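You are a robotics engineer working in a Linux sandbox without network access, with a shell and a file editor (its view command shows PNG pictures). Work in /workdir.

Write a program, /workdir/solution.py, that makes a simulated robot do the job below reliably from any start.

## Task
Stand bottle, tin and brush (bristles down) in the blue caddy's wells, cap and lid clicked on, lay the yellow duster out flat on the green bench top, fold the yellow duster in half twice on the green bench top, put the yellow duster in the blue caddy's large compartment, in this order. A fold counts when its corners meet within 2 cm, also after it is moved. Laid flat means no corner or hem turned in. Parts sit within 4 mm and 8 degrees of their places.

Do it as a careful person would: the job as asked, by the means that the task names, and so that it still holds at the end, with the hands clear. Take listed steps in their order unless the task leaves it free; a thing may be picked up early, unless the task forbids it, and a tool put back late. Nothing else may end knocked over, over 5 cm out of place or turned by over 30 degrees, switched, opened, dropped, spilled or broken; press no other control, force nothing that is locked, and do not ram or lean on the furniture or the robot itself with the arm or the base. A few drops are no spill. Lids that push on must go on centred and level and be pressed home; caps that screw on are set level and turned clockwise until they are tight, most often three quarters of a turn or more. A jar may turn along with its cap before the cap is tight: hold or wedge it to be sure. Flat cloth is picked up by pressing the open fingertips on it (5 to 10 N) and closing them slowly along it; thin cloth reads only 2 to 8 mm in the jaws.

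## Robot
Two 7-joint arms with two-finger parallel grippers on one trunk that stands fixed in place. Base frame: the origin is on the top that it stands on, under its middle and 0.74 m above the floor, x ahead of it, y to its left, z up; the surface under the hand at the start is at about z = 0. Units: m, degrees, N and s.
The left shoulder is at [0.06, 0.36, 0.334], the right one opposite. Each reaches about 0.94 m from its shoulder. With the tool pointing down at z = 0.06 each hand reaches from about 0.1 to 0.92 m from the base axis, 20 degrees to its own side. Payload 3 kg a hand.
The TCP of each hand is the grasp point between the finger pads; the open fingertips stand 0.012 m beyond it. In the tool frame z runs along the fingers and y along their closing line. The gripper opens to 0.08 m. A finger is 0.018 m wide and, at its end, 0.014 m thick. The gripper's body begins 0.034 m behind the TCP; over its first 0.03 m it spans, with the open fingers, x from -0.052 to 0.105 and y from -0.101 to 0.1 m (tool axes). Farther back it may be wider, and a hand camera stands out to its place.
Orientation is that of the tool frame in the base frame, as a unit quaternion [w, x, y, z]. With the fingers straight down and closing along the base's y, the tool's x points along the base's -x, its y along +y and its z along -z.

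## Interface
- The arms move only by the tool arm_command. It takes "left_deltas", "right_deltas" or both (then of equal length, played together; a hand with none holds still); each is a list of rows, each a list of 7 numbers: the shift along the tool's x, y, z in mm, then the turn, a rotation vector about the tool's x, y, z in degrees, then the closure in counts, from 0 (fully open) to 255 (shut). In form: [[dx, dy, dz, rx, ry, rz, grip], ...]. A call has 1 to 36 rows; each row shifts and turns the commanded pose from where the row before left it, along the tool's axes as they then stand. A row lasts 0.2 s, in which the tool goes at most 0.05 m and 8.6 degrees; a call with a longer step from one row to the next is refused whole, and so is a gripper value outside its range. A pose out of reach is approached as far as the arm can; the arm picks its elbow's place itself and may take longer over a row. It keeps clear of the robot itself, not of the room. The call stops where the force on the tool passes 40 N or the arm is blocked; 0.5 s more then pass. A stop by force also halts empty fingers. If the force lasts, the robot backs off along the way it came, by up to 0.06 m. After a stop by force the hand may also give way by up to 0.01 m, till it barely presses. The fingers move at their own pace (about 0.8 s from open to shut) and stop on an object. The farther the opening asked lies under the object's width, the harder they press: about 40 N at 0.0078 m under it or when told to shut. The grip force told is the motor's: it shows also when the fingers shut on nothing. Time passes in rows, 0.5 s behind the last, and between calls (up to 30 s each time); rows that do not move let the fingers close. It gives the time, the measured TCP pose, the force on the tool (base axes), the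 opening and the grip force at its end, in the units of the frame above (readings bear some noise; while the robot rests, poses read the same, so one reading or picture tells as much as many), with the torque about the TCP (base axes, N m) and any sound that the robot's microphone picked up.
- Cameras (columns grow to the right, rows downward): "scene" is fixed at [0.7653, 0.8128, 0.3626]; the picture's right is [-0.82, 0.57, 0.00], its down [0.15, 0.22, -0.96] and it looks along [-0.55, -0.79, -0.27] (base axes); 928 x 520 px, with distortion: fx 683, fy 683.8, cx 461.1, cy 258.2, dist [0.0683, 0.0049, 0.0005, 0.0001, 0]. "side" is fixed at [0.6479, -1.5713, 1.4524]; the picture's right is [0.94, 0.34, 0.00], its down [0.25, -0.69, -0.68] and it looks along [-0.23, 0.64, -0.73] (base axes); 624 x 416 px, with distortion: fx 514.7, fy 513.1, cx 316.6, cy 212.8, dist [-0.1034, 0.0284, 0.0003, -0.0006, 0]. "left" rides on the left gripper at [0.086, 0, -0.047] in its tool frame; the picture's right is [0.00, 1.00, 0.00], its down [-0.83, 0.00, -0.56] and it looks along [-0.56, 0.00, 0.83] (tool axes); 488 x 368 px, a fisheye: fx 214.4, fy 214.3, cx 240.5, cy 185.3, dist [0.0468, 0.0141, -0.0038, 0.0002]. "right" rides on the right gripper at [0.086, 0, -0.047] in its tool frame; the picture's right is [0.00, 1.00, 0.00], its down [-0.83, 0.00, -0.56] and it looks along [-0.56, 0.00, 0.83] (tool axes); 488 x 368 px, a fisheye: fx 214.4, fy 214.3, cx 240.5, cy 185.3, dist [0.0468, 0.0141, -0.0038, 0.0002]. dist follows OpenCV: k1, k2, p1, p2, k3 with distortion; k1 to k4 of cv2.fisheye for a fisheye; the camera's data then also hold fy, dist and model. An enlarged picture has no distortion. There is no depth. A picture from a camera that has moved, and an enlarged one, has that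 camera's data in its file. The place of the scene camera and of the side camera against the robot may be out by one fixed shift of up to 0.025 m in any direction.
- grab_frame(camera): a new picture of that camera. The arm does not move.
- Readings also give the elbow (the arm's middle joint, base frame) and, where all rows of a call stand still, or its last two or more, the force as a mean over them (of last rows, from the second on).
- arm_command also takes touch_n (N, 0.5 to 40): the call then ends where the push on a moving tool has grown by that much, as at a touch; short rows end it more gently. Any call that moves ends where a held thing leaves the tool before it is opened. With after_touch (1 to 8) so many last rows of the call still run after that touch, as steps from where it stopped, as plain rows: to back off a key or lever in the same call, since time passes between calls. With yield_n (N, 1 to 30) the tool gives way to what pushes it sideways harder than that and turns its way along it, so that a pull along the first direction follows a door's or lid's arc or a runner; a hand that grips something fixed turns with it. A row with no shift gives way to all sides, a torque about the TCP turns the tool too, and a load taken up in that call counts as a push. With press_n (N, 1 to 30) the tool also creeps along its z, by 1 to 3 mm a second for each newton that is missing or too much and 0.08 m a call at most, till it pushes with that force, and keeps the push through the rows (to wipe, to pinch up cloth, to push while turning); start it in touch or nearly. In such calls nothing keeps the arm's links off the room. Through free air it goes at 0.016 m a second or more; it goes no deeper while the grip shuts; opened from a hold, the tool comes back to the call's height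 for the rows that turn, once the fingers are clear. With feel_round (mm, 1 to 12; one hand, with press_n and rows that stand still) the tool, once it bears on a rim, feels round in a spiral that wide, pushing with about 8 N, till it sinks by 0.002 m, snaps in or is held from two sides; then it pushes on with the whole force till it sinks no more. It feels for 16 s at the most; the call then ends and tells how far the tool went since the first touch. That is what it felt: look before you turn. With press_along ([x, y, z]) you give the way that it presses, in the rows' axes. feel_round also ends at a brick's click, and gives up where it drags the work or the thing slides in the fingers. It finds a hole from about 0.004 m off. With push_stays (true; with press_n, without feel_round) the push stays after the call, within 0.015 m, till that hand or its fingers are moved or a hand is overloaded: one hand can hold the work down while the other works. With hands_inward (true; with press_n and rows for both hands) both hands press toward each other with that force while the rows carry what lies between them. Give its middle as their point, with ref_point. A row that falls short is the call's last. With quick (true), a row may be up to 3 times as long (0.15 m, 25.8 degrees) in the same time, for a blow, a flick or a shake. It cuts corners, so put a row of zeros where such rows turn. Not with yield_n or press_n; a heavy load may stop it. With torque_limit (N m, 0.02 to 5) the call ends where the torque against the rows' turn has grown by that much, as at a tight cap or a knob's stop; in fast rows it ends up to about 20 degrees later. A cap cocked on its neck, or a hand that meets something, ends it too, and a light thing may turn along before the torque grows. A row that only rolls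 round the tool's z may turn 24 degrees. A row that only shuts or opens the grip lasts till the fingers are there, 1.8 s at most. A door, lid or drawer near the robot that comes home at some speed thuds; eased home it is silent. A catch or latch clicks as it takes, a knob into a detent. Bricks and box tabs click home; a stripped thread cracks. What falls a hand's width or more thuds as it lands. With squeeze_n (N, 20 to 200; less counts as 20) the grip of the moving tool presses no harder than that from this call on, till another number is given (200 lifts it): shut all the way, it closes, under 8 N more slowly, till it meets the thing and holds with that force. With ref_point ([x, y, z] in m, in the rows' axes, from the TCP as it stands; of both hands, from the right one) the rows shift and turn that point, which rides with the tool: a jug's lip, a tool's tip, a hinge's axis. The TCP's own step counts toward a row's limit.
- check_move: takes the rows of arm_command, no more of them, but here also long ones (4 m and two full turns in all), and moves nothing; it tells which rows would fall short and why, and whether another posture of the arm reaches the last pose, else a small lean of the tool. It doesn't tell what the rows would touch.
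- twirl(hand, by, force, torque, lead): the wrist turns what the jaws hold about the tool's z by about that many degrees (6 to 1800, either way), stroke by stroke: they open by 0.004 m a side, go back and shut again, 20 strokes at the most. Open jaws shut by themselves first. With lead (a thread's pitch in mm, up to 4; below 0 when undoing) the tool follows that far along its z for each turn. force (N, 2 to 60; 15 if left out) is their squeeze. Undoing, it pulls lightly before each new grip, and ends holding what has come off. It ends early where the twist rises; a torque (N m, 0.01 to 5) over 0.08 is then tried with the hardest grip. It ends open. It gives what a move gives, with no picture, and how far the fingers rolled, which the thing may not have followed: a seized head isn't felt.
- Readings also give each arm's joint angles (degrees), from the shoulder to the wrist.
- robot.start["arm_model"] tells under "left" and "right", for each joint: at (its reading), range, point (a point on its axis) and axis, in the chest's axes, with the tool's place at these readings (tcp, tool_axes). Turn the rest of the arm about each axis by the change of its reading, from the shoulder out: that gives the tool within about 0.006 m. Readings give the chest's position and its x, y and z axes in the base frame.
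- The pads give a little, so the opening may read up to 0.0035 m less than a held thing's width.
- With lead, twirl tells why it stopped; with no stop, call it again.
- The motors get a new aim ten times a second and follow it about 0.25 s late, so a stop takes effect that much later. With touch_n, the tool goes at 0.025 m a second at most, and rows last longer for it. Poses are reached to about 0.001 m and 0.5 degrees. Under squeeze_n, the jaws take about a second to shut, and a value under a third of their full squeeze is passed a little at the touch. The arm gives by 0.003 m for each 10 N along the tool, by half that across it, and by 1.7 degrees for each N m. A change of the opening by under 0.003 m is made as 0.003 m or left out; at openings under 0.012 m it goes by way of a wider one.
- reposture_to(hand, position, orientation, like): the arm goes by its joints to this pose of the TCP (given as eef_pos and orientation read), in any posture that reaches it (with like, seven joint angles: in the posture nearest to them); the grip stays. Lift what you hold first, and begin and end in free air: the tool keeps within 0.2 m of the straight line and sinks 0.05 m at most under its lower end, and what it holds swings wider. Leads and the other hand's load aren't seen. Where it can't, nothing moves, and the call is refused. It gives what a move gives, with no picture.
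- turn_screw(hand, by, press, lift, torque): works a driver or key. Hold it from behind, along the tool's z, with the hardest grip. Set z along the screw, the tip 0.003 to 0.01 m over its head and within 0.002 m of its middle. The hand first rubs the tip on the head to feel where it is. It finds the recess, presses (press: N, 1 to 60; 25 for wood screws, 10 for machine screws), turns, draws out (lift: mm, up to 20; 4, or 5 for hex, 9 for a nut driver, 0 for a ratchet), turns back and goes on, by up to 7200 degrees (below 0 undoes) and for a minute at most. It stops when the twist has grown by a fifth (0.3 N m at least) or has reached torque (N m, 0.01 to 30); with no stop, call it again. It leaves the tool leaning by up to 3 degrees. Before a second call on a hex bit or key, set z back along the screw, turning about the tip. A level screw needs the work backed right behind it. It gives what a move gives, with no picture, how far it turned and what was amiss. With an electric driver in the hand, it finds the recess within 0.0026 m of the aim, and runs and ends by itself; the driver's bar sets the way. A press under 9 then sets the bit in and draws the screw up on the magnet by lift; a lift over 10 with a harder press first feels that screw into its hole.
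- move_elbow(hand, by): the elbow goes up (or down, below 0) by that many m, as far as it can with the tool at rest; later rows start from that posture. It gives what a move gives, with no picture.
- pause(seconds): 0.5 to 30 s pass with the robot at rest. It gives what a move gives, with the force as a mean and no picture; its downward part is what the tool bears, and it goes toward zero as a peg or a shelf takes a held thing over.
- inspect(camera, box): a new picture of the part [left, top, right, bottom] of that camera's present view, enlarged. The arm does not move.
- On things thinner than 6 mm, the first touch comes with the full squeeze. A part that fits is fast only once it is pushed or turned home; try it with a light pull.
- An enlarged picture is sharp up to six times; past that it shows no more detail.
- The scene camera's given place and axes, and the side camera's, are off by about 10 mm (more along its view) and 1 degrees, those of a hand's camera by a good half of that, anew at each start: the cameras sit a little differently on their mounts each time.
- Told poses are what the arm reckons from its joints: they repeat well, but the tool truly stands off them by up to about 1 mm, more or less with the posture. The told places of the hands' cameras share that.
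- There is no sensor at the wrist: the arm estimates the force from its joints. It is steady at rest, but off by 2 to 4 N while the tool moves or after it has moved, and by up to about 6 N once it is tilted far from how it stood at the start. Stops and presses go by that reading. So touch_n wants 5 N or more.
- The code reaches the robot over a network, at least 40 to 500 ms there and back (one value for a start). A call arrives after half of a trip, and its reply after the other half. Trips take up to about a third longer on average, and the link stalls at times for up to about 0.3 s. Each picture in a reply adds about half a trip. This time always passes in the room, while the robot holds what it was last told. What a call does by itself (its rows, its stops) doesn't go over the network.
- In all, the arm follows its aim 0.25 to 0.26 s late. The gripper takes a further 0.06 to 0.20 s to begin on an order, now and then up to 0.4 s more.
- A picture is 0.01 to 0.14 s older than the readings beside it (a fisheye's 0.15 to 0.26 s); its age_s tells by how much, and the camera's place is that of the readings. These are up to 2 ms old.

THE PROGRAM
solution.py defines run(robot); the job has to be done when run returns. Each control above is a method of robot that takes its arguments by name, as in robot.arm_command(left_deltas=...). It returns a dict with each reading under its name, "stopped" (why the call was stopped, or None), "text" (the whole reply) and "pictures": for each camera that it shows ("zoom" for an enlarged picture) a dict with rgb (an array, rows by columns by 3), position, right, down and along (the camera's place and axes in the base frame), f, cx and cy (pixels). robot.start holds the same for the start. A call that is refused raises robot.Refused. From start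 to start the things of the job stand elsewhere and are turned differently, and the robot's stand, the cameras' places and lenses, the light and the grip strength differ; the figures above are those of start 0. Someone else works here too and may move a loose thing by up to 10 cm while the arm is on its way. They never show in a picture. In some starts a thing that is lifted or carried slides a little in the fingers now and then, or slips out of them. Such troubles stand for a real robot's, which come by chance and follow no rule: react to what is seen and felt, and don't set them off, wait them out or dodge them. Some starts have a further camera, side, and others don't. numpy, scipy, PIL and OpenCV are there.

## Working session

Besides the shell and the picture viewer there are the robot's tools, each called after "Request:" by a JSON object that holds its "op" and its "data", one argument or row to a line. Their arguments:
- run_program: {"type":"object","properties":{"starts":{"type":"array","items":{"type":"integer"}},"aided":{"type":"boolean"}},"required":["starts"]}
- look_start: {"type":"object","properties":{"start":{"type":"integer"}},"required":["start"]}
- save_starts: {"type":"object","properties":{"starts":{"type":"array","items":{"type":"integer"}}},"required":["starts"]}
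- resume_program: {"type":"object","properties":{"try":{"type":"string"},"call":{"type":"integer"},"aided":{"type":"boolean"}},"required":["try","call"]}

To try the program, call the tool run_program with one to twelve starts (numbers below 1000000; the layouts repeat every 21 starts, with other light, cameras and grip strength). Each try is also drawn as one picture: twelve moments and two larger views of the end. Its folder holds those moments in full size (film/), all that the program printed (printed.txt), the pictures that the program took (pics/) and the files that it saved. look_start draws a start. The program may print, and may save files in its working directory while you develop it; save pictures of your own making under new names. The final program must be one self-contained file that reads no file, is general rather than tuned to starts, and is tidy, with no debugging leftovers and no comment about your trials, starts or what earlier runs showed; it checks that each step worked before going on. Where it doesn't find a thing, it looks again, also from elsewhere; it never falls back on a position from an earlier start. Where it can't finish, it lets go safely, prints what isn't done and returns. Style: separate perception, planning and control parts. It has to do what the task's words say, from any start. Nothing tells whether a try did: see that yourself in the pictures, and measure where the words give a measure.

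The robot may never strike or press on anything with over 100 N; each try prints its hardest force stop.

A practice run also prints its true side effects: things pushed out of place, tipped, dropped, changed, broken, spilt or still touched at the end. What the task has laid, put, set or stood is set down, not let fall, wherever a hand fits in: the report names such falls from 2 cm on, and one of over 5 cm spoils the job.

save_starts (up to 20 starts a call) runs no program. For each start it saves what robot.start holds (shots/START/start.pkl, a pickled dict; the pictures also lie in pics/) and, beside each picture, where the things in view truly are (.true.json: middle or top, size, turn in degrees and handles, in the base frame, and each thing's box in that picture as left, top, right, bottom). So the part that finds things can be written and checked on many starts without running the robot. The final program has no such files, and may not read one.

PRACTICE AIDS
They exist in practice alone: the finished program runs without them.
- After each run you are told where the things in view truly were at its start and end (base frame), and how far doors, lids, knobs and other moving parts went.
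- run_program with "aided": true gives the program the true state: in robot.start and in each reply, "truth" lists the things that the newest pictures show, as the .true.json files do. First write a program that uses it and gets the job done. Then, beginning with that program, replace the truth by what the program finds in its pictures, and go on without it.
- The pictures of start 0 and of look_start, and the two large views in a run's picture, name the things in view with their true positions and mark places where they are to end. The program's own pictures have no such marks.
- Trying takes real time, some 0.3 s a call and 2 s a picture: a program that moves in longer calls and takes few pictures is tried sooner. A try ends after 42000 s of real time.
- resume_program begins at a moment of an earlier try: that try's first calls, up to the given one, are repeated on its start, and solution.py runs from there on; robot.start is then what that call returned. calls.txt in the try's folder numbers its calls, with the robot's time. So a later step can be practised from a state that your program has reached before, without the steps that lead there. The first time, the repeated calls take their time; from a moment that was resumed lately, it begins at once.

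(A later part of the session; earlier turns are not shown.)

```bash
cd /workdir && cat src/d_control.py src/e_job.py
```

```text
# ======================================================================================
# Control
# ======================================================================================

ROW_TIME = 0.2
Pace = namedtuple('Pace', 'speed spin quick')        # m/s, degrees/s, whether rows are quick ones
FAST, BRISK = Pace(0.40, 90, True), Pace(0.23, 41, False)
STEADY, GENTLE, SLOW = Pace(0.14, 41, False), Pace(0.10, 30, False), Pace(0.025, 10, False)


class Arms:
    """Moves the hands through lists of poses and keeps the newest readings."""

    def __init__(self, robot):
        self.robot = robot
        self.state = robot.start
        self.model = robot.start['arm_model']
        self.chest = np.array(robot.start['chest position'])
        self.aim = {hand: Pose(0, 0, 0, 45, gap=self.gap(hand)) for hand in HANDS}
        self.sounds = ''

    def gap(self, hand):
        return self.state[hand + '_finger_gap']

    def force(self, hand):
        return TO_BENCH @ self.state[hand + '_contact_force']

    def shoulder(self, hand):
        return TO_BENCH @ (self.chest + self.model[hand]['point'][0])

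    def stands_easy(self, hand):
        """Whether the elbow is up and the upper arm untwisted, which keeps the arms apart."""
        return self.state[hand + '_elbow'][2] > 0.58 and abs(self.state[hand + '_joint angles'][2]) < 22

    def pose(self, hand):
        w, x, y, z = self.state[hand + '_orientation']
        axes = TO_BENCH @ Rotation.from_quat([x, y, z, w]).as_matrix() @ FINGERS_DOWN
        yaw, roll, pitch = Rotation.from_matrix(axes).as_euler('ZXY', degrees=True)
        aim = self.aim[hand]
        return Pose(*TO_BENCH @ self.state[hand + '_eef_pos'], wrap(yaw, aim.yaw), pitch, -roll, aim.gap)

    def steps(self, paths, pace):
        """For each hand, its pose now and after each row on the way through its path.  The hands keep abreast."""
        paths = {hand: np.array([self.pose(hand), *(path if isinstance(path, list) else [path])])
                 for hand, path in paths.items()}
        spans = np.array([np.diff(path, axis=0) for path in paths.values()])
        times = np.maximum(length(spans[..., :3]) / pace.speed, np.abs(spans[..., 3:6]).sum(axis=-1) / pace.spin)
        counts = np.maximum(np.ceil(times.max(axis=0) / ROW_TIME - 1e-6), 1).astype(int)
        return {hand: [Pose(*path[0])] + [Pose(*values[:6], end[6]) for start, end, count in zip(path, path[1:], counts)
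                                          for values in np.linspace(start, end, count + 1)[1:]]
                for hand, path in paths.items()}

    @staticmethod
    def rows(steps, first=0):
        """One call's worth of rows, from a step on."""
        def row(a, b):
            spin = Rotation.from_matrix(a.axes.T @ b.axes).as_rotvec(degrees=True)
            return np.round([*1000 * (b.point - a.point) @ a.axes, *spin, 255 * np.clip(1 - b.gap / 0.08, 0, 1)], 4).tolist()

        return {hand + '_deltas': list(map(row, poses[first:], poses[first + 1:first + 37])) for hand, poses in steps.items()}

    def note(self, reply):
        self.state = reply
        self.sounds += str(reply.get('heard', ''))

    def move(self, paths, pace=BRISK, rest=0, **options):
        """Leads hands through poses and lets them rest for so many rows; False if they are stopped."""
        steps = {hand: poses + poses[-1:] * rest for hand, poses in self.steps(paths, pace).items()}
        self.aim.update({hand: poses[-1] for hand, poses in steps.items()})
        hand, poses = next(iter(steps.items()))
        for first in range(0, len(poses) - 1, 36):
            self.note(self.robot.arm_command(**self.rows(steps, first), **options, **({'quick': True} if pace.quick else {})))
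            if 'left the tool' in str(self.state['stopped']) and not options and self.bear(steps):
                done = min(np.argmin([length(pose.point - self.pose(hand).point) for pose in poses[1:]]) + 2, len(poses))
                return done == len(poses) or self.move({hand: steps[hand][done:] for hand in steps}, pace)
            if self.state['stopped'] or any('out of reach' in key for key in self.state):
                return False
        return True

    def can_move(self, paths):
        return 'fall short' not in self.robot.check_move(**self.rows(self.steps(paths, Pace(0.5, 100, True))))['text']

    def bear(self, hands):
        """Whether the jaws of all these hands are held apart by something."""
        return all(self.gap(hand) > self.aim[hand].gap + 0.0009 and self.state[hand + '_grasp_force'] > 1.5 for hand in hands)

    def press(self, hand, force, rows, **options):
        """Presses straight down, however the hand leans."""
        pose = self.pose(hand)
        return self.move({hand: pose}, rest=rows - 1, press_n=force, press_along=(-UP @ pose.axes).tolist(), **options)

    def pinch(self, hands, force, sweep=(0.0, 0.0), holds=(0.0,)):
        """Presses the open fingertips on cloth and closes them along it; with `sweep`, one finger stays
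        where it is while the other closes that way.  The jaws end at the first of the openings `holds` that
        bears on the cloth, since a harder grip squeezes inner layers out.  False if a hand got nothing."""
        paths, sweep, loose = {}, np.array(sweep), hands
        for hand in hands:
            pose = self.pose(hand)
            gaps = np.linspace(pose.gap, 0.015, int(max(self.aim[hand].gap for hand in hands) / 0.009) + 1)
            paths[hand] = [pose] * 3 + [pose.but(gap=gap).shifted(*(pose.gap - gap) / 2 * sweep).shifted(0.0003 * (i % 2))
                                        for i, gap in enumerate(gaps)][1:]
        self.move(paths, press_n=force)
        if max(self.gap(hand) for hand in hands) > 0.02:
            return False
        for before, gap in zip((0.015, *holds), holds):
            self.move({hand: self.pose(hand).but(gap=gap).shifted(*(before - gap) / 3 * sweep, 0.001) for hand in loose})
            loose = [hand for hand in hands if not self.bear([hand])]
            if not loose:
                return all(self.gap(hand) < 0.016 for hand in hands)
        return False

    def swing(self, hand, pose, joints):
        """Goes to a pose by the joints, into the posture nearest to the given one."""
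        x, y, z, w = Rotation.from_matrix(TO_BENCH.T @ pose.axes).as_quat()
        try:
            self.note(self.robot.reposture_to(hand=hand, position=(pose.point @ TO_BENCH).tolist(),
                                              orientation=[w, x, y, z], like=[float(q) for q in joints]))
        except self.robot.Refused:
            return False
        self.aim[hand] = pose.but(gap=self.aim[hand].gap)
        return not self.state['stopped']

    def swing_out(self, hand, pose, elbow=30):
        """Goes to a pose with the elbow swung outward, away from the post between the arms."""
        side = 1 if hand == 'right' else -1
        toward = bearing(pose.point - self.shoulder(hand))
        wrist = side * (toward - pose.yaw) + 0.4 * elbow
        return self.swing(hand, pose, [side * (toward - 45) - elbow, 20, elbow, 130, -0.7 * elbow, 40, wrist])


class Eye:
    """The right hand's camera."""

    def __init__(self, robot, arms):
        self.robot, self.arms = robot, arms
        self.mount, self.cast = np.zeros(6), np.zeros(2)
        self.lens = Picture(robot.start['pictures']['right'], self.mount)
        pose = arms.pose('right')
        self.offset, self.attitude = (self.lens.origin - pose.point) @ pose.axes, pose.axes.T @ self.lens.axes

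    def over(self, u, v, z, yaw, pitch=20.0):
        """The hand's pose that puts the camera at a point."""
        return Pose(*(np.array([u, v, z]) - Pose(0, 0, 0, yaw, pitch).axes @ self.offset), yaw, pitch)

    def look(self):
        return Picture(self.robot.grab_frame(camera='right')['pictures']['right'], self.mount, self.cast)

    def zoom(self, point, radius):
        """An enlarged picture of a ball about a point."""
        pose = self.arms.pose('right')
        self.lens.told_origin, self.lens.told_axes = pose.point + pose.axes @ self.offset, pose.axes @ self.attitude
        self.lens.remount(self.mount)
        size = np.array(self.lens.rgb.shape[1::-1])
        half = np.clip(np.arctan(radius / length(point - self.lens.origin)) * self.lens.focal[0], 30, 150)
        middle = np.clip(self.lens.project(np.array(point)), half, size - half)
        box = [int(x) for x in (*(middle - half), *(middle + half))]
        return Picture(self.robot.inspect(camera='right', box=box)['pictures']['zoom'], self.mount, self.cast)


# ======================================================================================
# The job
# ======================================================================================

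class Stuck(Exception):
    """A step that can't be finished."""


class Station:
    """The robot at its bench: finds things and keeps track of them."""
    PARKED = Pose(-0.125, 0.75, 0.293, 0, 5), (45, -40, -70, 135, -45, 70, -45)
    LOOKOUTS = ((0.40, 0.20, 0.42, 100), (0.12, 0.20, 0.36, 150), (0.62, 0.10, 0.42, 60), (0.50, -0.10, 0.42, 20))

    def __init__(self, robot):
        self.arms = Arms(robot)
        self.eye = Eye(robot, self.arms)
        self.scene = Scene({hand: self.arms.shoulder(hand) for hand in HANDS})

    @property
    def here(self):
        return self.arms.pose('right')

    def go(self, path, pace=BRISK, **options):
        return self.arms.move({'right': path}, pace, **options)

    def rise(self, z=0.16):
        return self.here.z > z - 0.01 or self.go(self.here.but(z=z), FAST)

    def travel(self, pose):
        """Takes the empty right hand to a pose in free air."""
        self.rise()
        path = [pose.but(z=max(pose.z, 0.16)), pose]
        return self.go(path, FAST, rest=1) or (self.arms.swing_out('right', path[0]) and self.go(pose, rest=1))

    def stage(self, point, anew=False):
        """Puts the hand short of a point, in an easy posture and with the point in the camera's view."""
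        yaw = self.scene.easy_yaw(point)
        u, v = point[:2] - (0.12 if point[0] < 0.15 else 0.0) * heading(yaw)
        self.rise()
        if anew or length(self.here.point[:2] - (u, v)) > 0.2:
            self.arms.swing_out('right', Pose(u, max(v, 0.2) if u < 0.15 else v, 0.17, yaw, -15), 35)

    def lookouts(self):
        for lookout in self.LOOKOUTS:
            if self.travel(self.eye.over(*lookout)):
                yield self.eye.look()

    def get_ready(self):
        """Clears the left arm away, finds the caddy and calibrates the hand's camera on it."""
        self.arms.swing('left', *self.PARKED)
        for overview in self.lookouts():
            self.eye.cast = overview.cast = bench_tint(overview)
            caddy = find_caddy(overview)
            if caddy is None:
                continue
            well, pictures = seat_of('tin', caddy).point + 0.016 * UP, [overview]
            for turn_by in (-90, 0, 90):
                self.travel(Pose(well[0], well[1], 0.16, self.scene.easy_yaw(well) + turn_by, -8))
                pictures += [self.eye.look(), self.eye.zoom(well, 0.11)]
            self.eye.mount, self.scene.caddy, misfit = calibrate(pictures, caddy)
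            if misfit < 0.0005:
                self.note_heap(overview)
                return
        raise Stuck('the caddy was not found')

    def note_heap(self, picture):
        outline = duster_outline(picture, 0.01)
        if outline is not None:
            middle = middle_of(outline)
            self.scene.duster = np.vstack([np.insert(middle + share * (outline - middle), 2, z, axis=1)
                                           for share, z in ((1.0, 0.03), (0.7, 0.07))])

    def update_caddy(self, picture):
        """Follows the caddy in a picture; False if it is no longer about where it was."""
        caddy = track_caddy(picture, self.scene.caddy)
        if caddy is None:
            rough = find_caddy(picture)
            caddy = rough and track_caddy(picture, rough)
        if caddy is not None:
            for name, place in self.scene.parts.items():
                if in_caddy(place.point, self.scene.caddy):
                    point = caddy.carry((place.point - self.scene.caddy.point) @ self.scene.caddy.axes)
                    self.scene.parts[name] = Place(*point, place.yaw + caddy.yaw - self.scene.caddy.yaw, *place[4:])
            self.scene.caddy = caddy
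        return caddy is not None

    def see(self, names, point, radius=0.07):
        """Notes the places of those of the named parts that show about a point, and returns them."""
        seen = see_parts(self.eye.zoom(point, radius), names, self.scene.caddy)
        self.scene.parts.update(seen)
        return seen

    def survey(self, names, picture):
        """Notes the places of the named parts, taking a close look at each patch of their colours in a picture."""
        seen = {}
        for colour in dict.fromkeys(PARTS[name].colour for name in names):
            for _, spot in patches(picture, colour):
                wanted = [name for name in names if name not in seen]
                if any(PARTS[name].colour == colour for name in wanted):
                    seen.update(self.see(wanted, spot))
        return seen

    def study(self, name, picture):
        """Looks from four sides at each patch of a part's colour that the other parts don't account for."""
        known = [item for item in self.scene.parts.items() if item[0] != name]
        for _, spot in islice(patches(picture, PARTS[name].colour, known), 3):
            toward = (picture.origin - spot)[:2]
            middle = np.maximum(spot[:2] + toward * 0.06 / max(length(toward), 0.2), (0.15, 0.05))
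            yaw = self.scene.easy_yaw(np.append(middle, 0))
            views = [self.eye.zoom(spot, 0.08) for angle in (0, 90, 180, 270)
                     if self.travel(self.eye.over(*middle + 0.08 * heading(angle), 0.25, yaw))]
            plain = (see_parts(view, [name], self.scene.caddy).get(name) for view in views)
            place = next(filter(None, plain), None) or fit_askew(views, name, spot, known)
            if place:
                self.scene.parts[name] = place
                return True
        return False

    def sight_end(self, name):
        """Looks at the upper end of a cap or a lid that leans or lies, to tell whether it is the open one."""
        place = self.scene.parts[name]
        middle = middle_of_part(name, place)
        u, v, _ = middle + 0.12 * np.copysign(1, place.up[2]) * place.up
        if self.travel(self.eye.over(u, v, 0.22, self.scene.easy_yaw(middle))):
            self.scene.parts[name] = right_way_round(self.eye.zoom(middle, 0.04), name, place)

    def search(self, name, others):
        """Looks for a part, first from where the hand is and then all over the bench."""
        for picture in chain([self.eye.look()], self.lookouts()):
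            self.update_caddy(picture)
            if name in self.survey([name, *others], picture) or self.study(name, picture):
                return
        raise Stuck(f'the {name} was not found')

    def clear_hands(self):
        """Sets down whatever the hands hold and lifts them clear."""
        for hand in HANDS:
            if self.arms.aim[hand].gap < 0.01 and self.arms.bear([hand]):
                self.arms.move({hand: self.arms.pose(hand).but(z=0.012)}, SLOW, touch_n=8)
            pose = self.arms.pose(hand).but(gap=min(0.08, self.arms.gap(hand) + PLAY))
            if pose.z < 0.15:
                self.arms.move({hand: [pose, pose.but(z=0.16)]})


class Packer:
    """Stands the parts in the caddy and clicks the cap and the lid on."""

    def __init__(self, station):
        self.station, self.arms, self.eye, self.scene = station, station.arms, station.eye, station.scene
        self.go = station.go
        self.loose = list(PARTS)

    def pack(self, name):
        for _ in range(12):
            if name not in self.scene.parts:
                self.station.search(name, self.loose)
            grasp = self.approach(name)
            if not (grasp and self.pick(name, grasp)):
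                continue
            if not self.scene.parts[name].upright:
                self.put_by(name, grasp)
            elif self.seat(name, grasp) and self.is_seated(name):
                return self.loose.remove(name)
        raise Stuck(f'the {name} could not be put in its place')

    def hover(self, name, grasp):
        top = self.scene.parts[name].carry(PARTS[name].hull)[:, 2].max()
        return grasp.but(z=top + 0.045)

    def approach(self, name):
        """Brings the hand over a part and sights it from there.  Returns the grasp, or None."""
        for attempt in range(3):
            self.station.stage(self.scene.parts[name].point, anew=attempt == 1)
            self.station.survey(self.loose, self.eye.look())
            if PARTS[name].host and abs(self.scene.parts[name].up[2]) < 0.9:
                self.station.sight_end(name)
            grasp = next((grasp for grasp in islice(grasps(name, self.scene), 8 * (attempt + 1)) if self.arms.can_move(
                {'right': [grasp.but(z=0.15), self.hover(name, grasp), grasp]})), None)
            if grasp is None:
                continue
            before, hover = self.scene.parts[name], self.hover(name, grasp)
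            self.go([hover.but(z=max(hover.z + 0.02, 0.12)), hover], rest=1)
            if not before.upright:
                return grasp
            if not self.station.see([name], grasp.point - 0.01 * UP):
                break
            place = self.scene.parts[name]
            aim = grasp_of(name, place, grasp.yaw, grasp.pitch)
            if place.upright and length(aim.point - grasp.point) < 0.02 and abs(aim.yaw - grasp.yaw) < 25:
                return aim
        del self.scene.parts[name]
        self.station.rise()
        return None

    def holds(self, grasp):
        return -0.005 < self.arms.gap('right') - (grasp.gap - PLAY) < 0.003

    def pick(self, name, grasp):
        """Lowers the jaws round a part, by feel where it leans on something, and lifts it a little."""
        above = grasp.shifted(*-0.025 * grasp.but(pitch=0).axes[:, 2])
        if self.scene.parts[name].upright:
            arrived = self.go([above.but(z=self.station.here.z), grasp], STEADY)
        else:
            self.go([above.but(z=self.station.here.z), above], STEADY)
            if not self.go(grasp, SLOW, touch_n=8):
                self.go(self.station.here.shifted(dz=0.002))
            arrived = self.station.here.z < grasp.z + 0.012
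        shut = self.station.here.but(gap=0.0)
        return arrived and self.go([shut, shut.shifted(dz=0.012)], STEADY) and self.holds(grasp) or self.give_up(name)

    def give_up(self, name):
        """Leaves a part to be looked for and taken afresh."""
        self.station.clear_hands()
        self.scene.parts.pop(name, None)
        return False

    def carry(self, name, grasp, target, height):
        """Carries the held part until its foot is at a height over a target.  Returns the pose that sets it there."""
        hold = hold_of(grasp, self.scene.parts[name])
        options = settings(name, self.scene, grasp, target)[:3]
        for lift in (0.0, 0.04, 0.1):
            for setting in options:
                above = setting.shifted(dz=height - target.z)
                route = carry_route(name, self.scene, hold, grasp.gap - PLAY, self.station.here, above)
                route = [pose.shifted(dz=lift) for pose in route[:-1]] + route[-1:]
                if self.arms.can_move({'right': route + [setting]}):
                    return setting if self.go(route, STEADY, rest=1) and self.holds(grasp) else None
        return None

    def seat(self, name, grasp):
        """Carries the held part to its seat, feels it in and lets go."""
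        part, before = PARTS[name], seat_of(name, self.scene.caddy)
        setting = self.carry(name, grasp, before, part.mouth + 0.024)
        if setting is None:
            return self.put_by(name, grasp)
        self.station.update_caddy(self.eye.look())
        seat = seat_of(name, self.scene.caddy)
        aim = setting.shifted(*seat.point - before.point).but(yaw=setting.yaw + seat.yaw - before.yaw)
        above = aim.but(z=self.station.here.z)
        self.arms.sounds = ''
        self.go([above, aim.shifted(dz=part.mouth - part.seat + 0.012)], STEADY)
        self.go(aim.shifted(dz=-0.004), SLOW, touch_n=8)
        if not self.holds(grasp):
            return self.give_up(name)
        if not self.clicked() and self.station.here.z > aim.z + (0.003 if part.host else 0.008):
            self.arms.press('right', 20 if part.host else 9, 5, feel_round=4)
        if part.host and not self.clicked():
            self.arms.press('right', 20, 6)
        if not self.clicked() and self.station.here.z > aim.z + (0.005 if part.host else 0.012):
            self.go(above, rest=1)
            return self.put_by(name, grasp)
        self.scene.parts[name] = seat
        opened = self.station.here.but(gap=grasp.gap - 0.004)
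        self.go([opened, opened.but(z=0.16)], rest=1)
        return not part.host or self.press_home(name, seat, aim)

    def clicked(self):
        return 'snap' in self.arms.sounds

    def press_home(self, name, seat, setting):
        """Presses with the shut fingertips on a cap or a lid that has not clicked yet.  Returns whether it has."""
        thumb = thumb_on(name, seat, setting)
        if not self.clicked():
            self.go([thumb.but(z=0.16), thumb.shifted(dz=0.006)], STEADY)
            self.arms.press('right', 30, 9)
            if not self.clicked():
                self.go(self.station.here.shifted(dz=-0.016), SLOW, rest=2)
            self.go(thumb.but(z=0.16), rest=1)
        return self.clicked()

    def put_by(self, name, grasp):
        """Sets the held part on the bare bench, to be taken afresh."""
        for target in resting_places(name, self.scene, grasp, self.station.here.point):
            setting = self.holds(grasp) and self.carry(name, grasp, target, 0.012)
            if setting:
                self.go(setting.shifted(dz=-0.003), SLOW, touch_n=6)
                self.go(self.station.here.but(gap=grasp.gap - 0.004))
                break
        return self.give_up(name)

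    def is_seated(self, name):
        """Looks whether a part stands where it belongs.  A click tells more than the picture does."""
        self.station.update_caddy(self.eye.look())
        seat = seat_of(name, self.scene.caddy)
        del self.scene.parts[name]
        if not (self.station.see([name], seat.point + 0.03 * UP) or self.station.survey([name], self.eye.look())):
            self.station.search(name, ())
        place = self.scene.parts[name]
        return abs(place.up[2]) > 0.99 and length(
            middle_of_part(name, place) - middle_of_part(name, seat)) < (0.02 if PARTS[name].host else 0.004)
```

```bash
cd /workdir && cat src/f_fold.py src/g_run.py; cat dev/hook.py dev/x40.py dev/a1.py dev/f0.py dev/x31.py
```

```text
class Folder:
    """Lays the duster out, folds it twice and puts it in the caddy."""
    ASIDE = Pose(0.10, 0.54, 0.22, -35)

    def __init__(self, station):
        self.station, self.arms, self.eye, self.scene = station, station.arms, station.eye, station.scene
        self.lays = plan_lays(self.scene.caddy)
        self.picture, self.outline, self.led = None, None, np.zeros(2)

    # ---- looking

    def stand_back(self, near):
        """Takes the left hand aside and the right hand's camera over a point, with both elbows up."""
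        poses = {'left': self.ASIDE, 'right': self.eye.over(*near, 0.40, min(135, self.scene.easy_yaw(np.append(near, 0))))}
        paths = {}
        for hand, pose in poses.items():
            here = self.arms.pose(hand)
            paths[hand] = [here if here.z > 0.1 else here.shifted(*-0.03 * heading(here.yaw)).but(z=0.12), pose]
        arrived = self.arms.move(paths, FAST, rest=2)
        for hand, pose in poses.items():
            if not (arrived and self.arms.stands_easy(hand)):
                self.arms.swing_out(hand, pose, 10)

    def look(self, z=0.002, near=None):
        """Sights the duster from above.  Returns the four sides that fit it best."""
        if near is None:
            near = self.lays.spot if self.outline is None else middle_of(self.outline)
        for attempt in range(3):
            self.stand_back(near)
            pictures = chain([self.eye.look()], self.station.lookouts())
            self.outline = next((outline for outline in (duster_outline(picture, z) for picture in pictures)
                                 if outline is not None), None)
            if self.outline is None:
                break
            middle = middle_of(self.outline)
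            if length(middle - near) < 0.10 or attempt == 2:
                self.picture = self.eye.zoom(np.append(middle, z), length(self.outline - middle).max() + 0.015)
                close = duster_outline(self.picture, z)
                self.outline = self.outline if close is None else close
                return fit_quad(self.outline)
            near = middle
        raise Stuck('the duster was not found')

    # ---- the moves that the steps are made of

    def approach(self, grips):
        """The hands' paths to just above their grips, each coming from its own side."""
        return {hand: [grip.shifted(*-0.05 * heading(grip.yaw)).but(z=0.14), grip.but(z=0.06)]
                for hand, grip in grips.items()}

    def reach(self, grips):
        """Brings the hands over their grips; False if they can't get there or the duster has moved."""
        return (grips is not None and self.arms.move(self.approach(grips), FAST, rest=1)
                and not duster_is_gone(self.eye.look(), self.outline))

    def take(self, grips, force=7, **options):
        """Pinches the duster; where that fails the hands are drawn clear again."""
        return self.reach(grips) and (self.arms.move(grips, GENTLE) and self.arms.pinch(list(grips), force, **options)
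                                      or self.let_go(list(grips)))

    def held(self, hands):
        return {hand: self.arms.pose(hand) for hand in hands}

    def let_go(self, hands):
        """Opens the jaws a little and draws the hands back along their fingers."""
        poses = {hand: self.arms.pose(hand).but(gap=0.034) for hand in hands}
        self.arms.move({hand: [pose, pose.shifted(*-0.045 * pose.axes[:, 2])] for hand, pose in poses.items()}, GENTLE)
        return False

    def lay_down(self, hands, spacing, lay):
        """Hangs the held cloth, lays it along the bench and lets go.  False if it slipped on the way."""
        up, down = laying_paths(self.scene, self.held(hands), spacing, lay)
        rising, sinking = (BRISK, STEADY) if lay.profile is WHOLE else (STEADY, GENTLE)
        whole = self.arms.move(up, rising, rest=2) and self.arms.move(down, sinking)
        if not whole:
            self.set_down(hands)
        whole = whole and self.arms.bear(hands)
        self.let_go(hands)
        self.led = heading(lay.way)
        return whole

    def set_down(self, hands):
        """Lowers whatever the hands still hold, drawing it out across the middle of the work space."""
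        poses = self.held(hands)
        middle, spot = np.mean([pose.point for pose in poses.values()], axis=0), self.lays.spot
        shift = spot + (0, min(0.4 * middle[2], 0.12) * np.sign(spot[1] - middle[1])) - middle[:2]
        self.arms.move({hand: pose.shifted(*shift).but(z=0.03) for hand, pose in poses.items()}, STEADY)

    def slide(self, strokes):
        """Presses shut fingertips on the cloth and shifts each by its stroke."""
        paths = self.approach({hand: tip for hand, (tip, _) in strokes.items()})
        if self.arms.move(paths, FAST, rest=1):
            for hand, (tip, stroke) in strokes.items():
                drawn = [tip.shifted(*share * stroke, -0.0042) for share in (0, 0, 0.25, 0.5, 0.75, 1, 1)]
                paths[hand] = [tip.shifted(dz=0.003), *drawn, drawn[-1].but(z=0.04)]
            self.arms.move(paths, STEADY)

    # ---- the steps

    def spread(self, lay, misses):
        """Hangs the duster by two corners and lays it down; after a miss, by other corners."""
        options = list(spreading_grips(self.scene, self.outline, self.led))
        for grips, spacing in options[misses % len(options):]:
            if self.arms.can_move({hand: path + [grips[hand]] for hand, path in self.approach(grips).items()}):
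                return self.take(grips) and self.lay_down(list(grips), spacing, lay)
        return False

    def lay_out(self):
        """Spreads the duster till it lies flat and square.  Returns its sides."""
        spreads, misses, strokes = 0, 0, 1
        for _ in range(18):
            quad = self.look()
            handy = lies_handy(quad, self.lays.spot)
            if handy and strokes == 0 and is_spread(quad):
                self.slide(smoothing_strokes(self.scene, quad, self.led))
                strokes += 1
            elif handy and is_flat(quad):
                if abs(skew(quad)) < 0.007 or strokes > 3:
                    return quad
                self.slide(squaring_strokes(self.scene, quad))
                strokes += 1
            elif self.spread(self.lays.spreads[spreads % 2], misses // 2):
                spreads, misses, strokes = spreads + 1, 0, 0
            else:
                misses += 1
        raise Stuck('the duster could not be laid flat')

    def fold_once(self, quad):
        """Lifts the duster by the middles of two hems, so that it hangs in half, and lays it down."""
        return self.take(crease_grips(self.scene, quad, self.lays.fold.way)) and self.lay_down(HANDS, None, self.lays.fold)

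    def fold_again(self):
        """Carries one end of the once folded duster over to the other."""
        for _ in range(3):
            quad = self.look(0.004)
            if not is_folded(quad, 1):
                break
            near, far = np.array(side_toward(quad, 0)), np.array(side_toward(quad, 180)[::-1])
            along = unit((far - near).sum(axis=0))
            if not self.take(end_grips(self.scene, self.outline, near, along), 9, sweep=along, holds=(FOUR_LAYERS, 0.0)):
                continue
            held, far_end = self.held(HANDS), strip_end(self.outline, far, along)
            if not self.lift_end(held, folding_paths(held, far_end), along):
                continue
            outline = duster_outline(self.eye.zoom(np.append(far.mean(axis=0), 0.003), 0.11), 0.003)
            paths = folding_paths(held, far_end if outline is None else strip_end(outline, far, along))
            whole = self.arms.move({hand: path[-2:] for hand, path in paths.items()}, STEADY) and self.arms.bear(HANDS)
            self.arms.move({hand: ironing_path(pose, along) for hand, pose in self.held(HANDS).items()}, GENTLE)
            return whole
        return False

    def lift_end(self, held, paths, along):
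        """Takes the gathered end most of the way over, or lays it back if a layer stays behind."""
        lifted = self.arms.move({hand: path[:2] for hand, path in paths.items()}, GENTLE, rest=2)
        behind = paths['right'][1].point[:2] - 0.03 * along
        if lifted and self.arms.bear(HANDS) and not cloth_lies_at(self.eye.look(), behind, 0.012):
            if self.arms.move({hand: path[2:-2] for hand, path in paths.items()}, STEADY, rest=2):
                return True
        self.arms.move({hand: pose.shifted(*-0.01 * along).but(z=0.025) for hand, pose in held.items()}, GENTLE)
        self.arms.move({hand: ironing_path(pose, -along) for hand, pose in self.held(HANDS).items()}, GENTLE)
        return False

    def stow(self):
        """Draws the twice folded duster into the caddy by its last crease."""
        quad = self.look(0.009)
        for _ in range(3):
            self.station.update_caddy(self.eye.look())
            stowed = in_compartment(self.outline, self.scene.caddy)
            if not is_folded(quad, 2) or stagger(self.picture, self.outline, quad) > (0.016 if stowed else 0.014):
                break
            if stowed:
                return True
            grips, inward = bundle_grip(self.scene, self.outline, quad)
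            if self.take(grips, 8, sweep=inward, holds=(EIGHT_LAYERS, FOUR_LAYERS)):
                self.arms.move({'right': stowing_path(self.arms.pose('right'), self.scene.caddy)}, GENTLE)
                self.let_go(['right'])
                quad = self.look(0.012, self.scene.caddy.carry([*COMPARTMENT, 0])[:2])
            else:
                quad = self.look(0.009)
        return False

    def put_away(self):
        self.arms.swing_out('left', self.ASIDE, 10)
        for _ in range(6):
            if self.fold_once(self.lay_out()) and self.fold_again() and self.stow():
                return
        raise Stuck('the duster could not be folded and put in the caddy')


def run(robot):
    station = Station(robot)
    undone = [f'put the {name} in its place' for name in PARTS] + ['lay out, fold and stow the duster']
    try:
        station.get_ready()
        packer = Packer(station)
        for name in PARTS:
            packer.pack(name)
            del undone[0]
        Folder(station).put_away()
    except (Stuck, robot.Refused) as reason:
        station.clear_hands()
        print(f'Stopped, since {reason}. Not done: {"; ".join(undone)}.')
# ---- development hook
import os, time, pickle, builtins, traceback
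np.set_printoptions(precision=4,suppress=True,linewidth=220)
_log=None; _t0=time.time()
def log(*a):
    global _log
    if _log is None: _log=open('log.txt','w')
    _log.write(' '.join(str(x) for x in a)+'\n'); _log.flush()
TN={'bottle':'spray bottle','cap':'teal cap','tin':'polish tin','lid':'red lid','brush':'grille brush','caddy':'blue caddy','duster':'yellow duster'}
class Spy:
    def __init__(s,r):
        s.r=r; s.Refused=r.Refused; s.start=r.start; s.n=0; s.truth={}; s.told={}; s.k=int(os.getcwd().split('start')[-1]); s.keep(r.start)
    def keep(s,o):
        for t in o.get('truth',[]): s.truth[t['name']]=t
        for n,tn in TN.items():
            t=s.truth.get(tn)
            if not t: continue
            if n=='duster': d='%s open %s %s'%(np.round(np.array(t['own_corners'])@TO_BENCH.T,3).tolist(),t.get('lies_open'),t.get('top_z'))
            else: d='%s yaw %s tilt %s'%(np.round(TO_BENCH@t['centre'],4),t['yaw'],t['tilt'])
            if s.told.get(n)!=d: log('      T',n,d); s.told[n]=d
    def at(s,n): return TO_BENCH@s.truth[TN[n]]['centre']
    def __getattr__(s,name):
        f=getattr(s.r,name)
        def call(**kw):
            try: o=f(**kw)
            except s.Refused as e: log('  REFUSED',name,str(e)[:200]); raise
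            s.n+=1
            if name in('grab_frame','inspect'): log('  #%d %s'%(s.n,name))
            elif name=='check_move': log('  #%d check'%s.n,o['text'][:130].replace('\n',' ') if 'fall short' in o['text'] else 'ok')
            else:
                for h in('left','right'):
                    if h+'_deltas' in kw or kw.get('hand')==h:
                        w,x,y,z=o[h+'_orientation']; e=Rotation.from_matrix(TO_BENCH@Rotation.from_quat([x,y,z,w]).as_matrix()@FINGERS_DOWN).as_euler('ZXY',degrees=True)[[0,2,1]]*[1,1,-1]
                        log('  #%d t%.1f w%d %s%s'%(s.n,o['t'],time.time()-_t0,'swing ' if 'hand' in kw else '',h[0]),np.round(TO_BENCH@o[h+'_eef_pos'],4),np.round(e,1),'F',np.round(TO_BENCH@o[h+'_contact_force'],0),'gap',o[h+'_finger_gap'],'gf',round(o[h+'_grasp_force']),'q',np.round(o[h+'_joint angles']).astype(int))
                if o.get('stopped'): log('     STOP',o['stopped'][:100])
                for k in o:
                    if not k.startswith(('left_','right_','chest')) and k not in('t','text','stopped','truth','pictures') and 'allow a turn' not in k and 'stop' not in k: log('     *',k[:50],':',str(o[k])[:110])
            s.keep(o)
            return o
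        return call
def fmt(x):
    if isinstance(x,(float,np.floating)): return '%.4f'%x
    if isinstance(x,np.ndarray): return str(np.round(x,4)).replace('\n','') if x.size<=16 else '<%s>'%(x.shape,)
    if isinstance(x,(tuple,list)): return '('+', '.join(fmt(y) for y in x[:9])+')'
    if isinstance(x,dict): return '{'+', '.join('%s:%s'%(k,fmt(v)) for k,v in x.items())+'}'
    if isinstance(x,(str,int,bool,np.bool_)) or x is None: return str(x)
    return '.'
def trace(owner,*names,enter=False):
    for n in names:
        f=owner[n] if isinstance(owner,dict) else getattr(owner,n)
        def g(*a,_f=f,_n=n,**k):
            if enter: log('>>',_n,fmt(a)[:200])
            r=_f(*a,**k); log('<<' if enter else '   =',_n,'' if enter else [x for x in a if isinstance(x,str)],fmt(r)[:420]); return r
        if isinstance(owner,dict): owner[n]=g
        else: setattr(owner,n,g)
_run=run
def run(robot):
    "parts only; each is let go near its well"
    r=Spy(robot); G=globals(); rng=np.random.default_rng(r.k); left=dict(DROPS)
    trace(G,'see_parts','fit_askew'); trace(Packer,'pack','approach','pick','seat','carry','put_by','is_seated','press_home',enter=True); trace(Station,'study',enter=True)
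    fa=G['fit_askew']
    def fa2(views,name,near,known):
        o=fa(views,name,near,known)
        pickle.dump(([p.__dict__ for p in views],name,near,[(n,tuple(p)) for n,p in known],r.truth.get(TN[name])),open('study%d.pkl'%r.n,'wb'))
        if o: log('   ASKEW',name,o.carry([0,0,PARTS[name].height/2]).round(4),'tilt',round(np.degrees(np.arccos(o.axes[2,2]))),'true',r.at(name).round(4),r.truth[TN[name]]['tilt'])
        return o
    G['fit_askew']=fa2
    gr=Station.get_ready
    def gr2(st):
        gr(st); pickle.dump((st.eye.mount,st.eye.cast,tuple(st.scene.caddy),{k:v for k,v in robot.start.items() if k!='truth'}),open('/workdir/my/station%d.pkl'%r.k,'wb'))
    Station.get_ready=gr2
    carry=Packer.carry
    def carry2(s,name,grasp,target,height):
        o=carry(s,name,grasp,target,height)
        if o and height>.02 and left.get(name,0)>0:
            left[name]-=1; d=rng.uniform(.012,.045)*heading(rng.uniform(100,330) if name!='bottle' else rng.uniform(0,360)); log('   DROP',name,d)
            p=s.station.here.shifted(*d); s.go(p,STEADY,rest=1); s.go(p.but(gap=o.gap),rest=2); return None
        return o
    Packer.carry=carry2
    pack=Packer.pack
    def pack2(s,name):
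        try: pack(s,name)
        except Stuck as e: log('STUCK',e); s.station.clear_hands(); s.loose.remove(name)
    Packer.pack=pack2
    Folder.put_away=lambda s:None
    try: _run(r)
    except Exception: log(traceback.format_exc()); print('crash')
from c1 import *
import time
np.set_printoptions(precision=4,suppress=True)
L=np.array([.5388,.0976,.032]); views=[]
for f in sorted(glob.glob('/workdir/runs/076_start20/pics/*zoom.png')):
    if int(f[-12:-9])<240: continue
    p=pic(f,20)
    if (np.abs(p.project(L)-244)<190).all() and (L-p.origin)@p.axes[:,2]>0 and all(length(p.origin-q.origin)>.05 for q in views): views.append(p); print(f[-12:],p.origin)
mount,cast,caddy,_=pickle.load(open('/workdir/my/station20.pkl','rb')); caddy=Place(*caddy)
t=time.time(); pl=fit_askew(views,'lid',L,[]); print(time.time()-t,pl,pl.carry([0,0,.00625]),pl.axes[:,2],np.degrees(np.arccos(pl.axes[2,2])))
sc=Scene({'left':np.array([-.212,.297,.334]),'right':np.array([.297,-.212,.334])}); sc.caddy=caddy
sc.parts={n:seat_of(n,caddy) for n in ('bottle','tin','brush','cap')}; sc.parts['lid']=pl
t=time.time(); g=list(islice(grasps('lid',sc),5)); print(time.time()-t)
for x in g: print(np.array(x), sc.relief(.001,'lid',True).room(hand_points(x)))
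t=time.time(); s=settings('lid',sc,g[0],Place(*free_spots(sc,L,'lid')[0],0)); print(time.time()-t,np.array(s[0]),(s[0].axes@hold_of(g[0],pl).axes)[:,2])
tiles=[]
for p in views:
    im=np.clip(p.rgb,0,255).astype(np.uint8).copy()
    for x in p.project(pl.carry(PARTS['lid'].hull)): cv2.circle(im,(int(x[0]),int(x[1])),1,(255,255,0),-1)
    tiles.append(cv2.resize(im,(380,380)))
cv2.imwrite('/workdir/my/m.png',np.hstack(tiles)[...,::-1])
RIGID_ONLY=False
_run=run
def run(robot):
    "whole job, traced; the cloth is done even where a part is stuck"
    r=Spy(robot); G=globals()
    trace(G,'see_parts','track_caddy','calibrate'); trace(Packer,'pack','approach','pick','seat','carry','put_by','is_seated','press_home',enter=True)
    cloth_hooks(r,False,False)
    gr=Station.get_ready
    def gr2(st):
        gr(st); pickle.dump((st.eye.mount,st.eye.cast,tuple(st.scene.caddy),{k:v for k,v in robot.start.items() if k!='truth'}),open('/workdir/my/station%d.pkl'%r.k,'wb'))
    Station.get_ready=gr2
    if RIGID_ONLY: Folder.put_away=lambda s:None
    try: _run(r)
    except Exception: log(traceback.format_exc()); print('crash')
```

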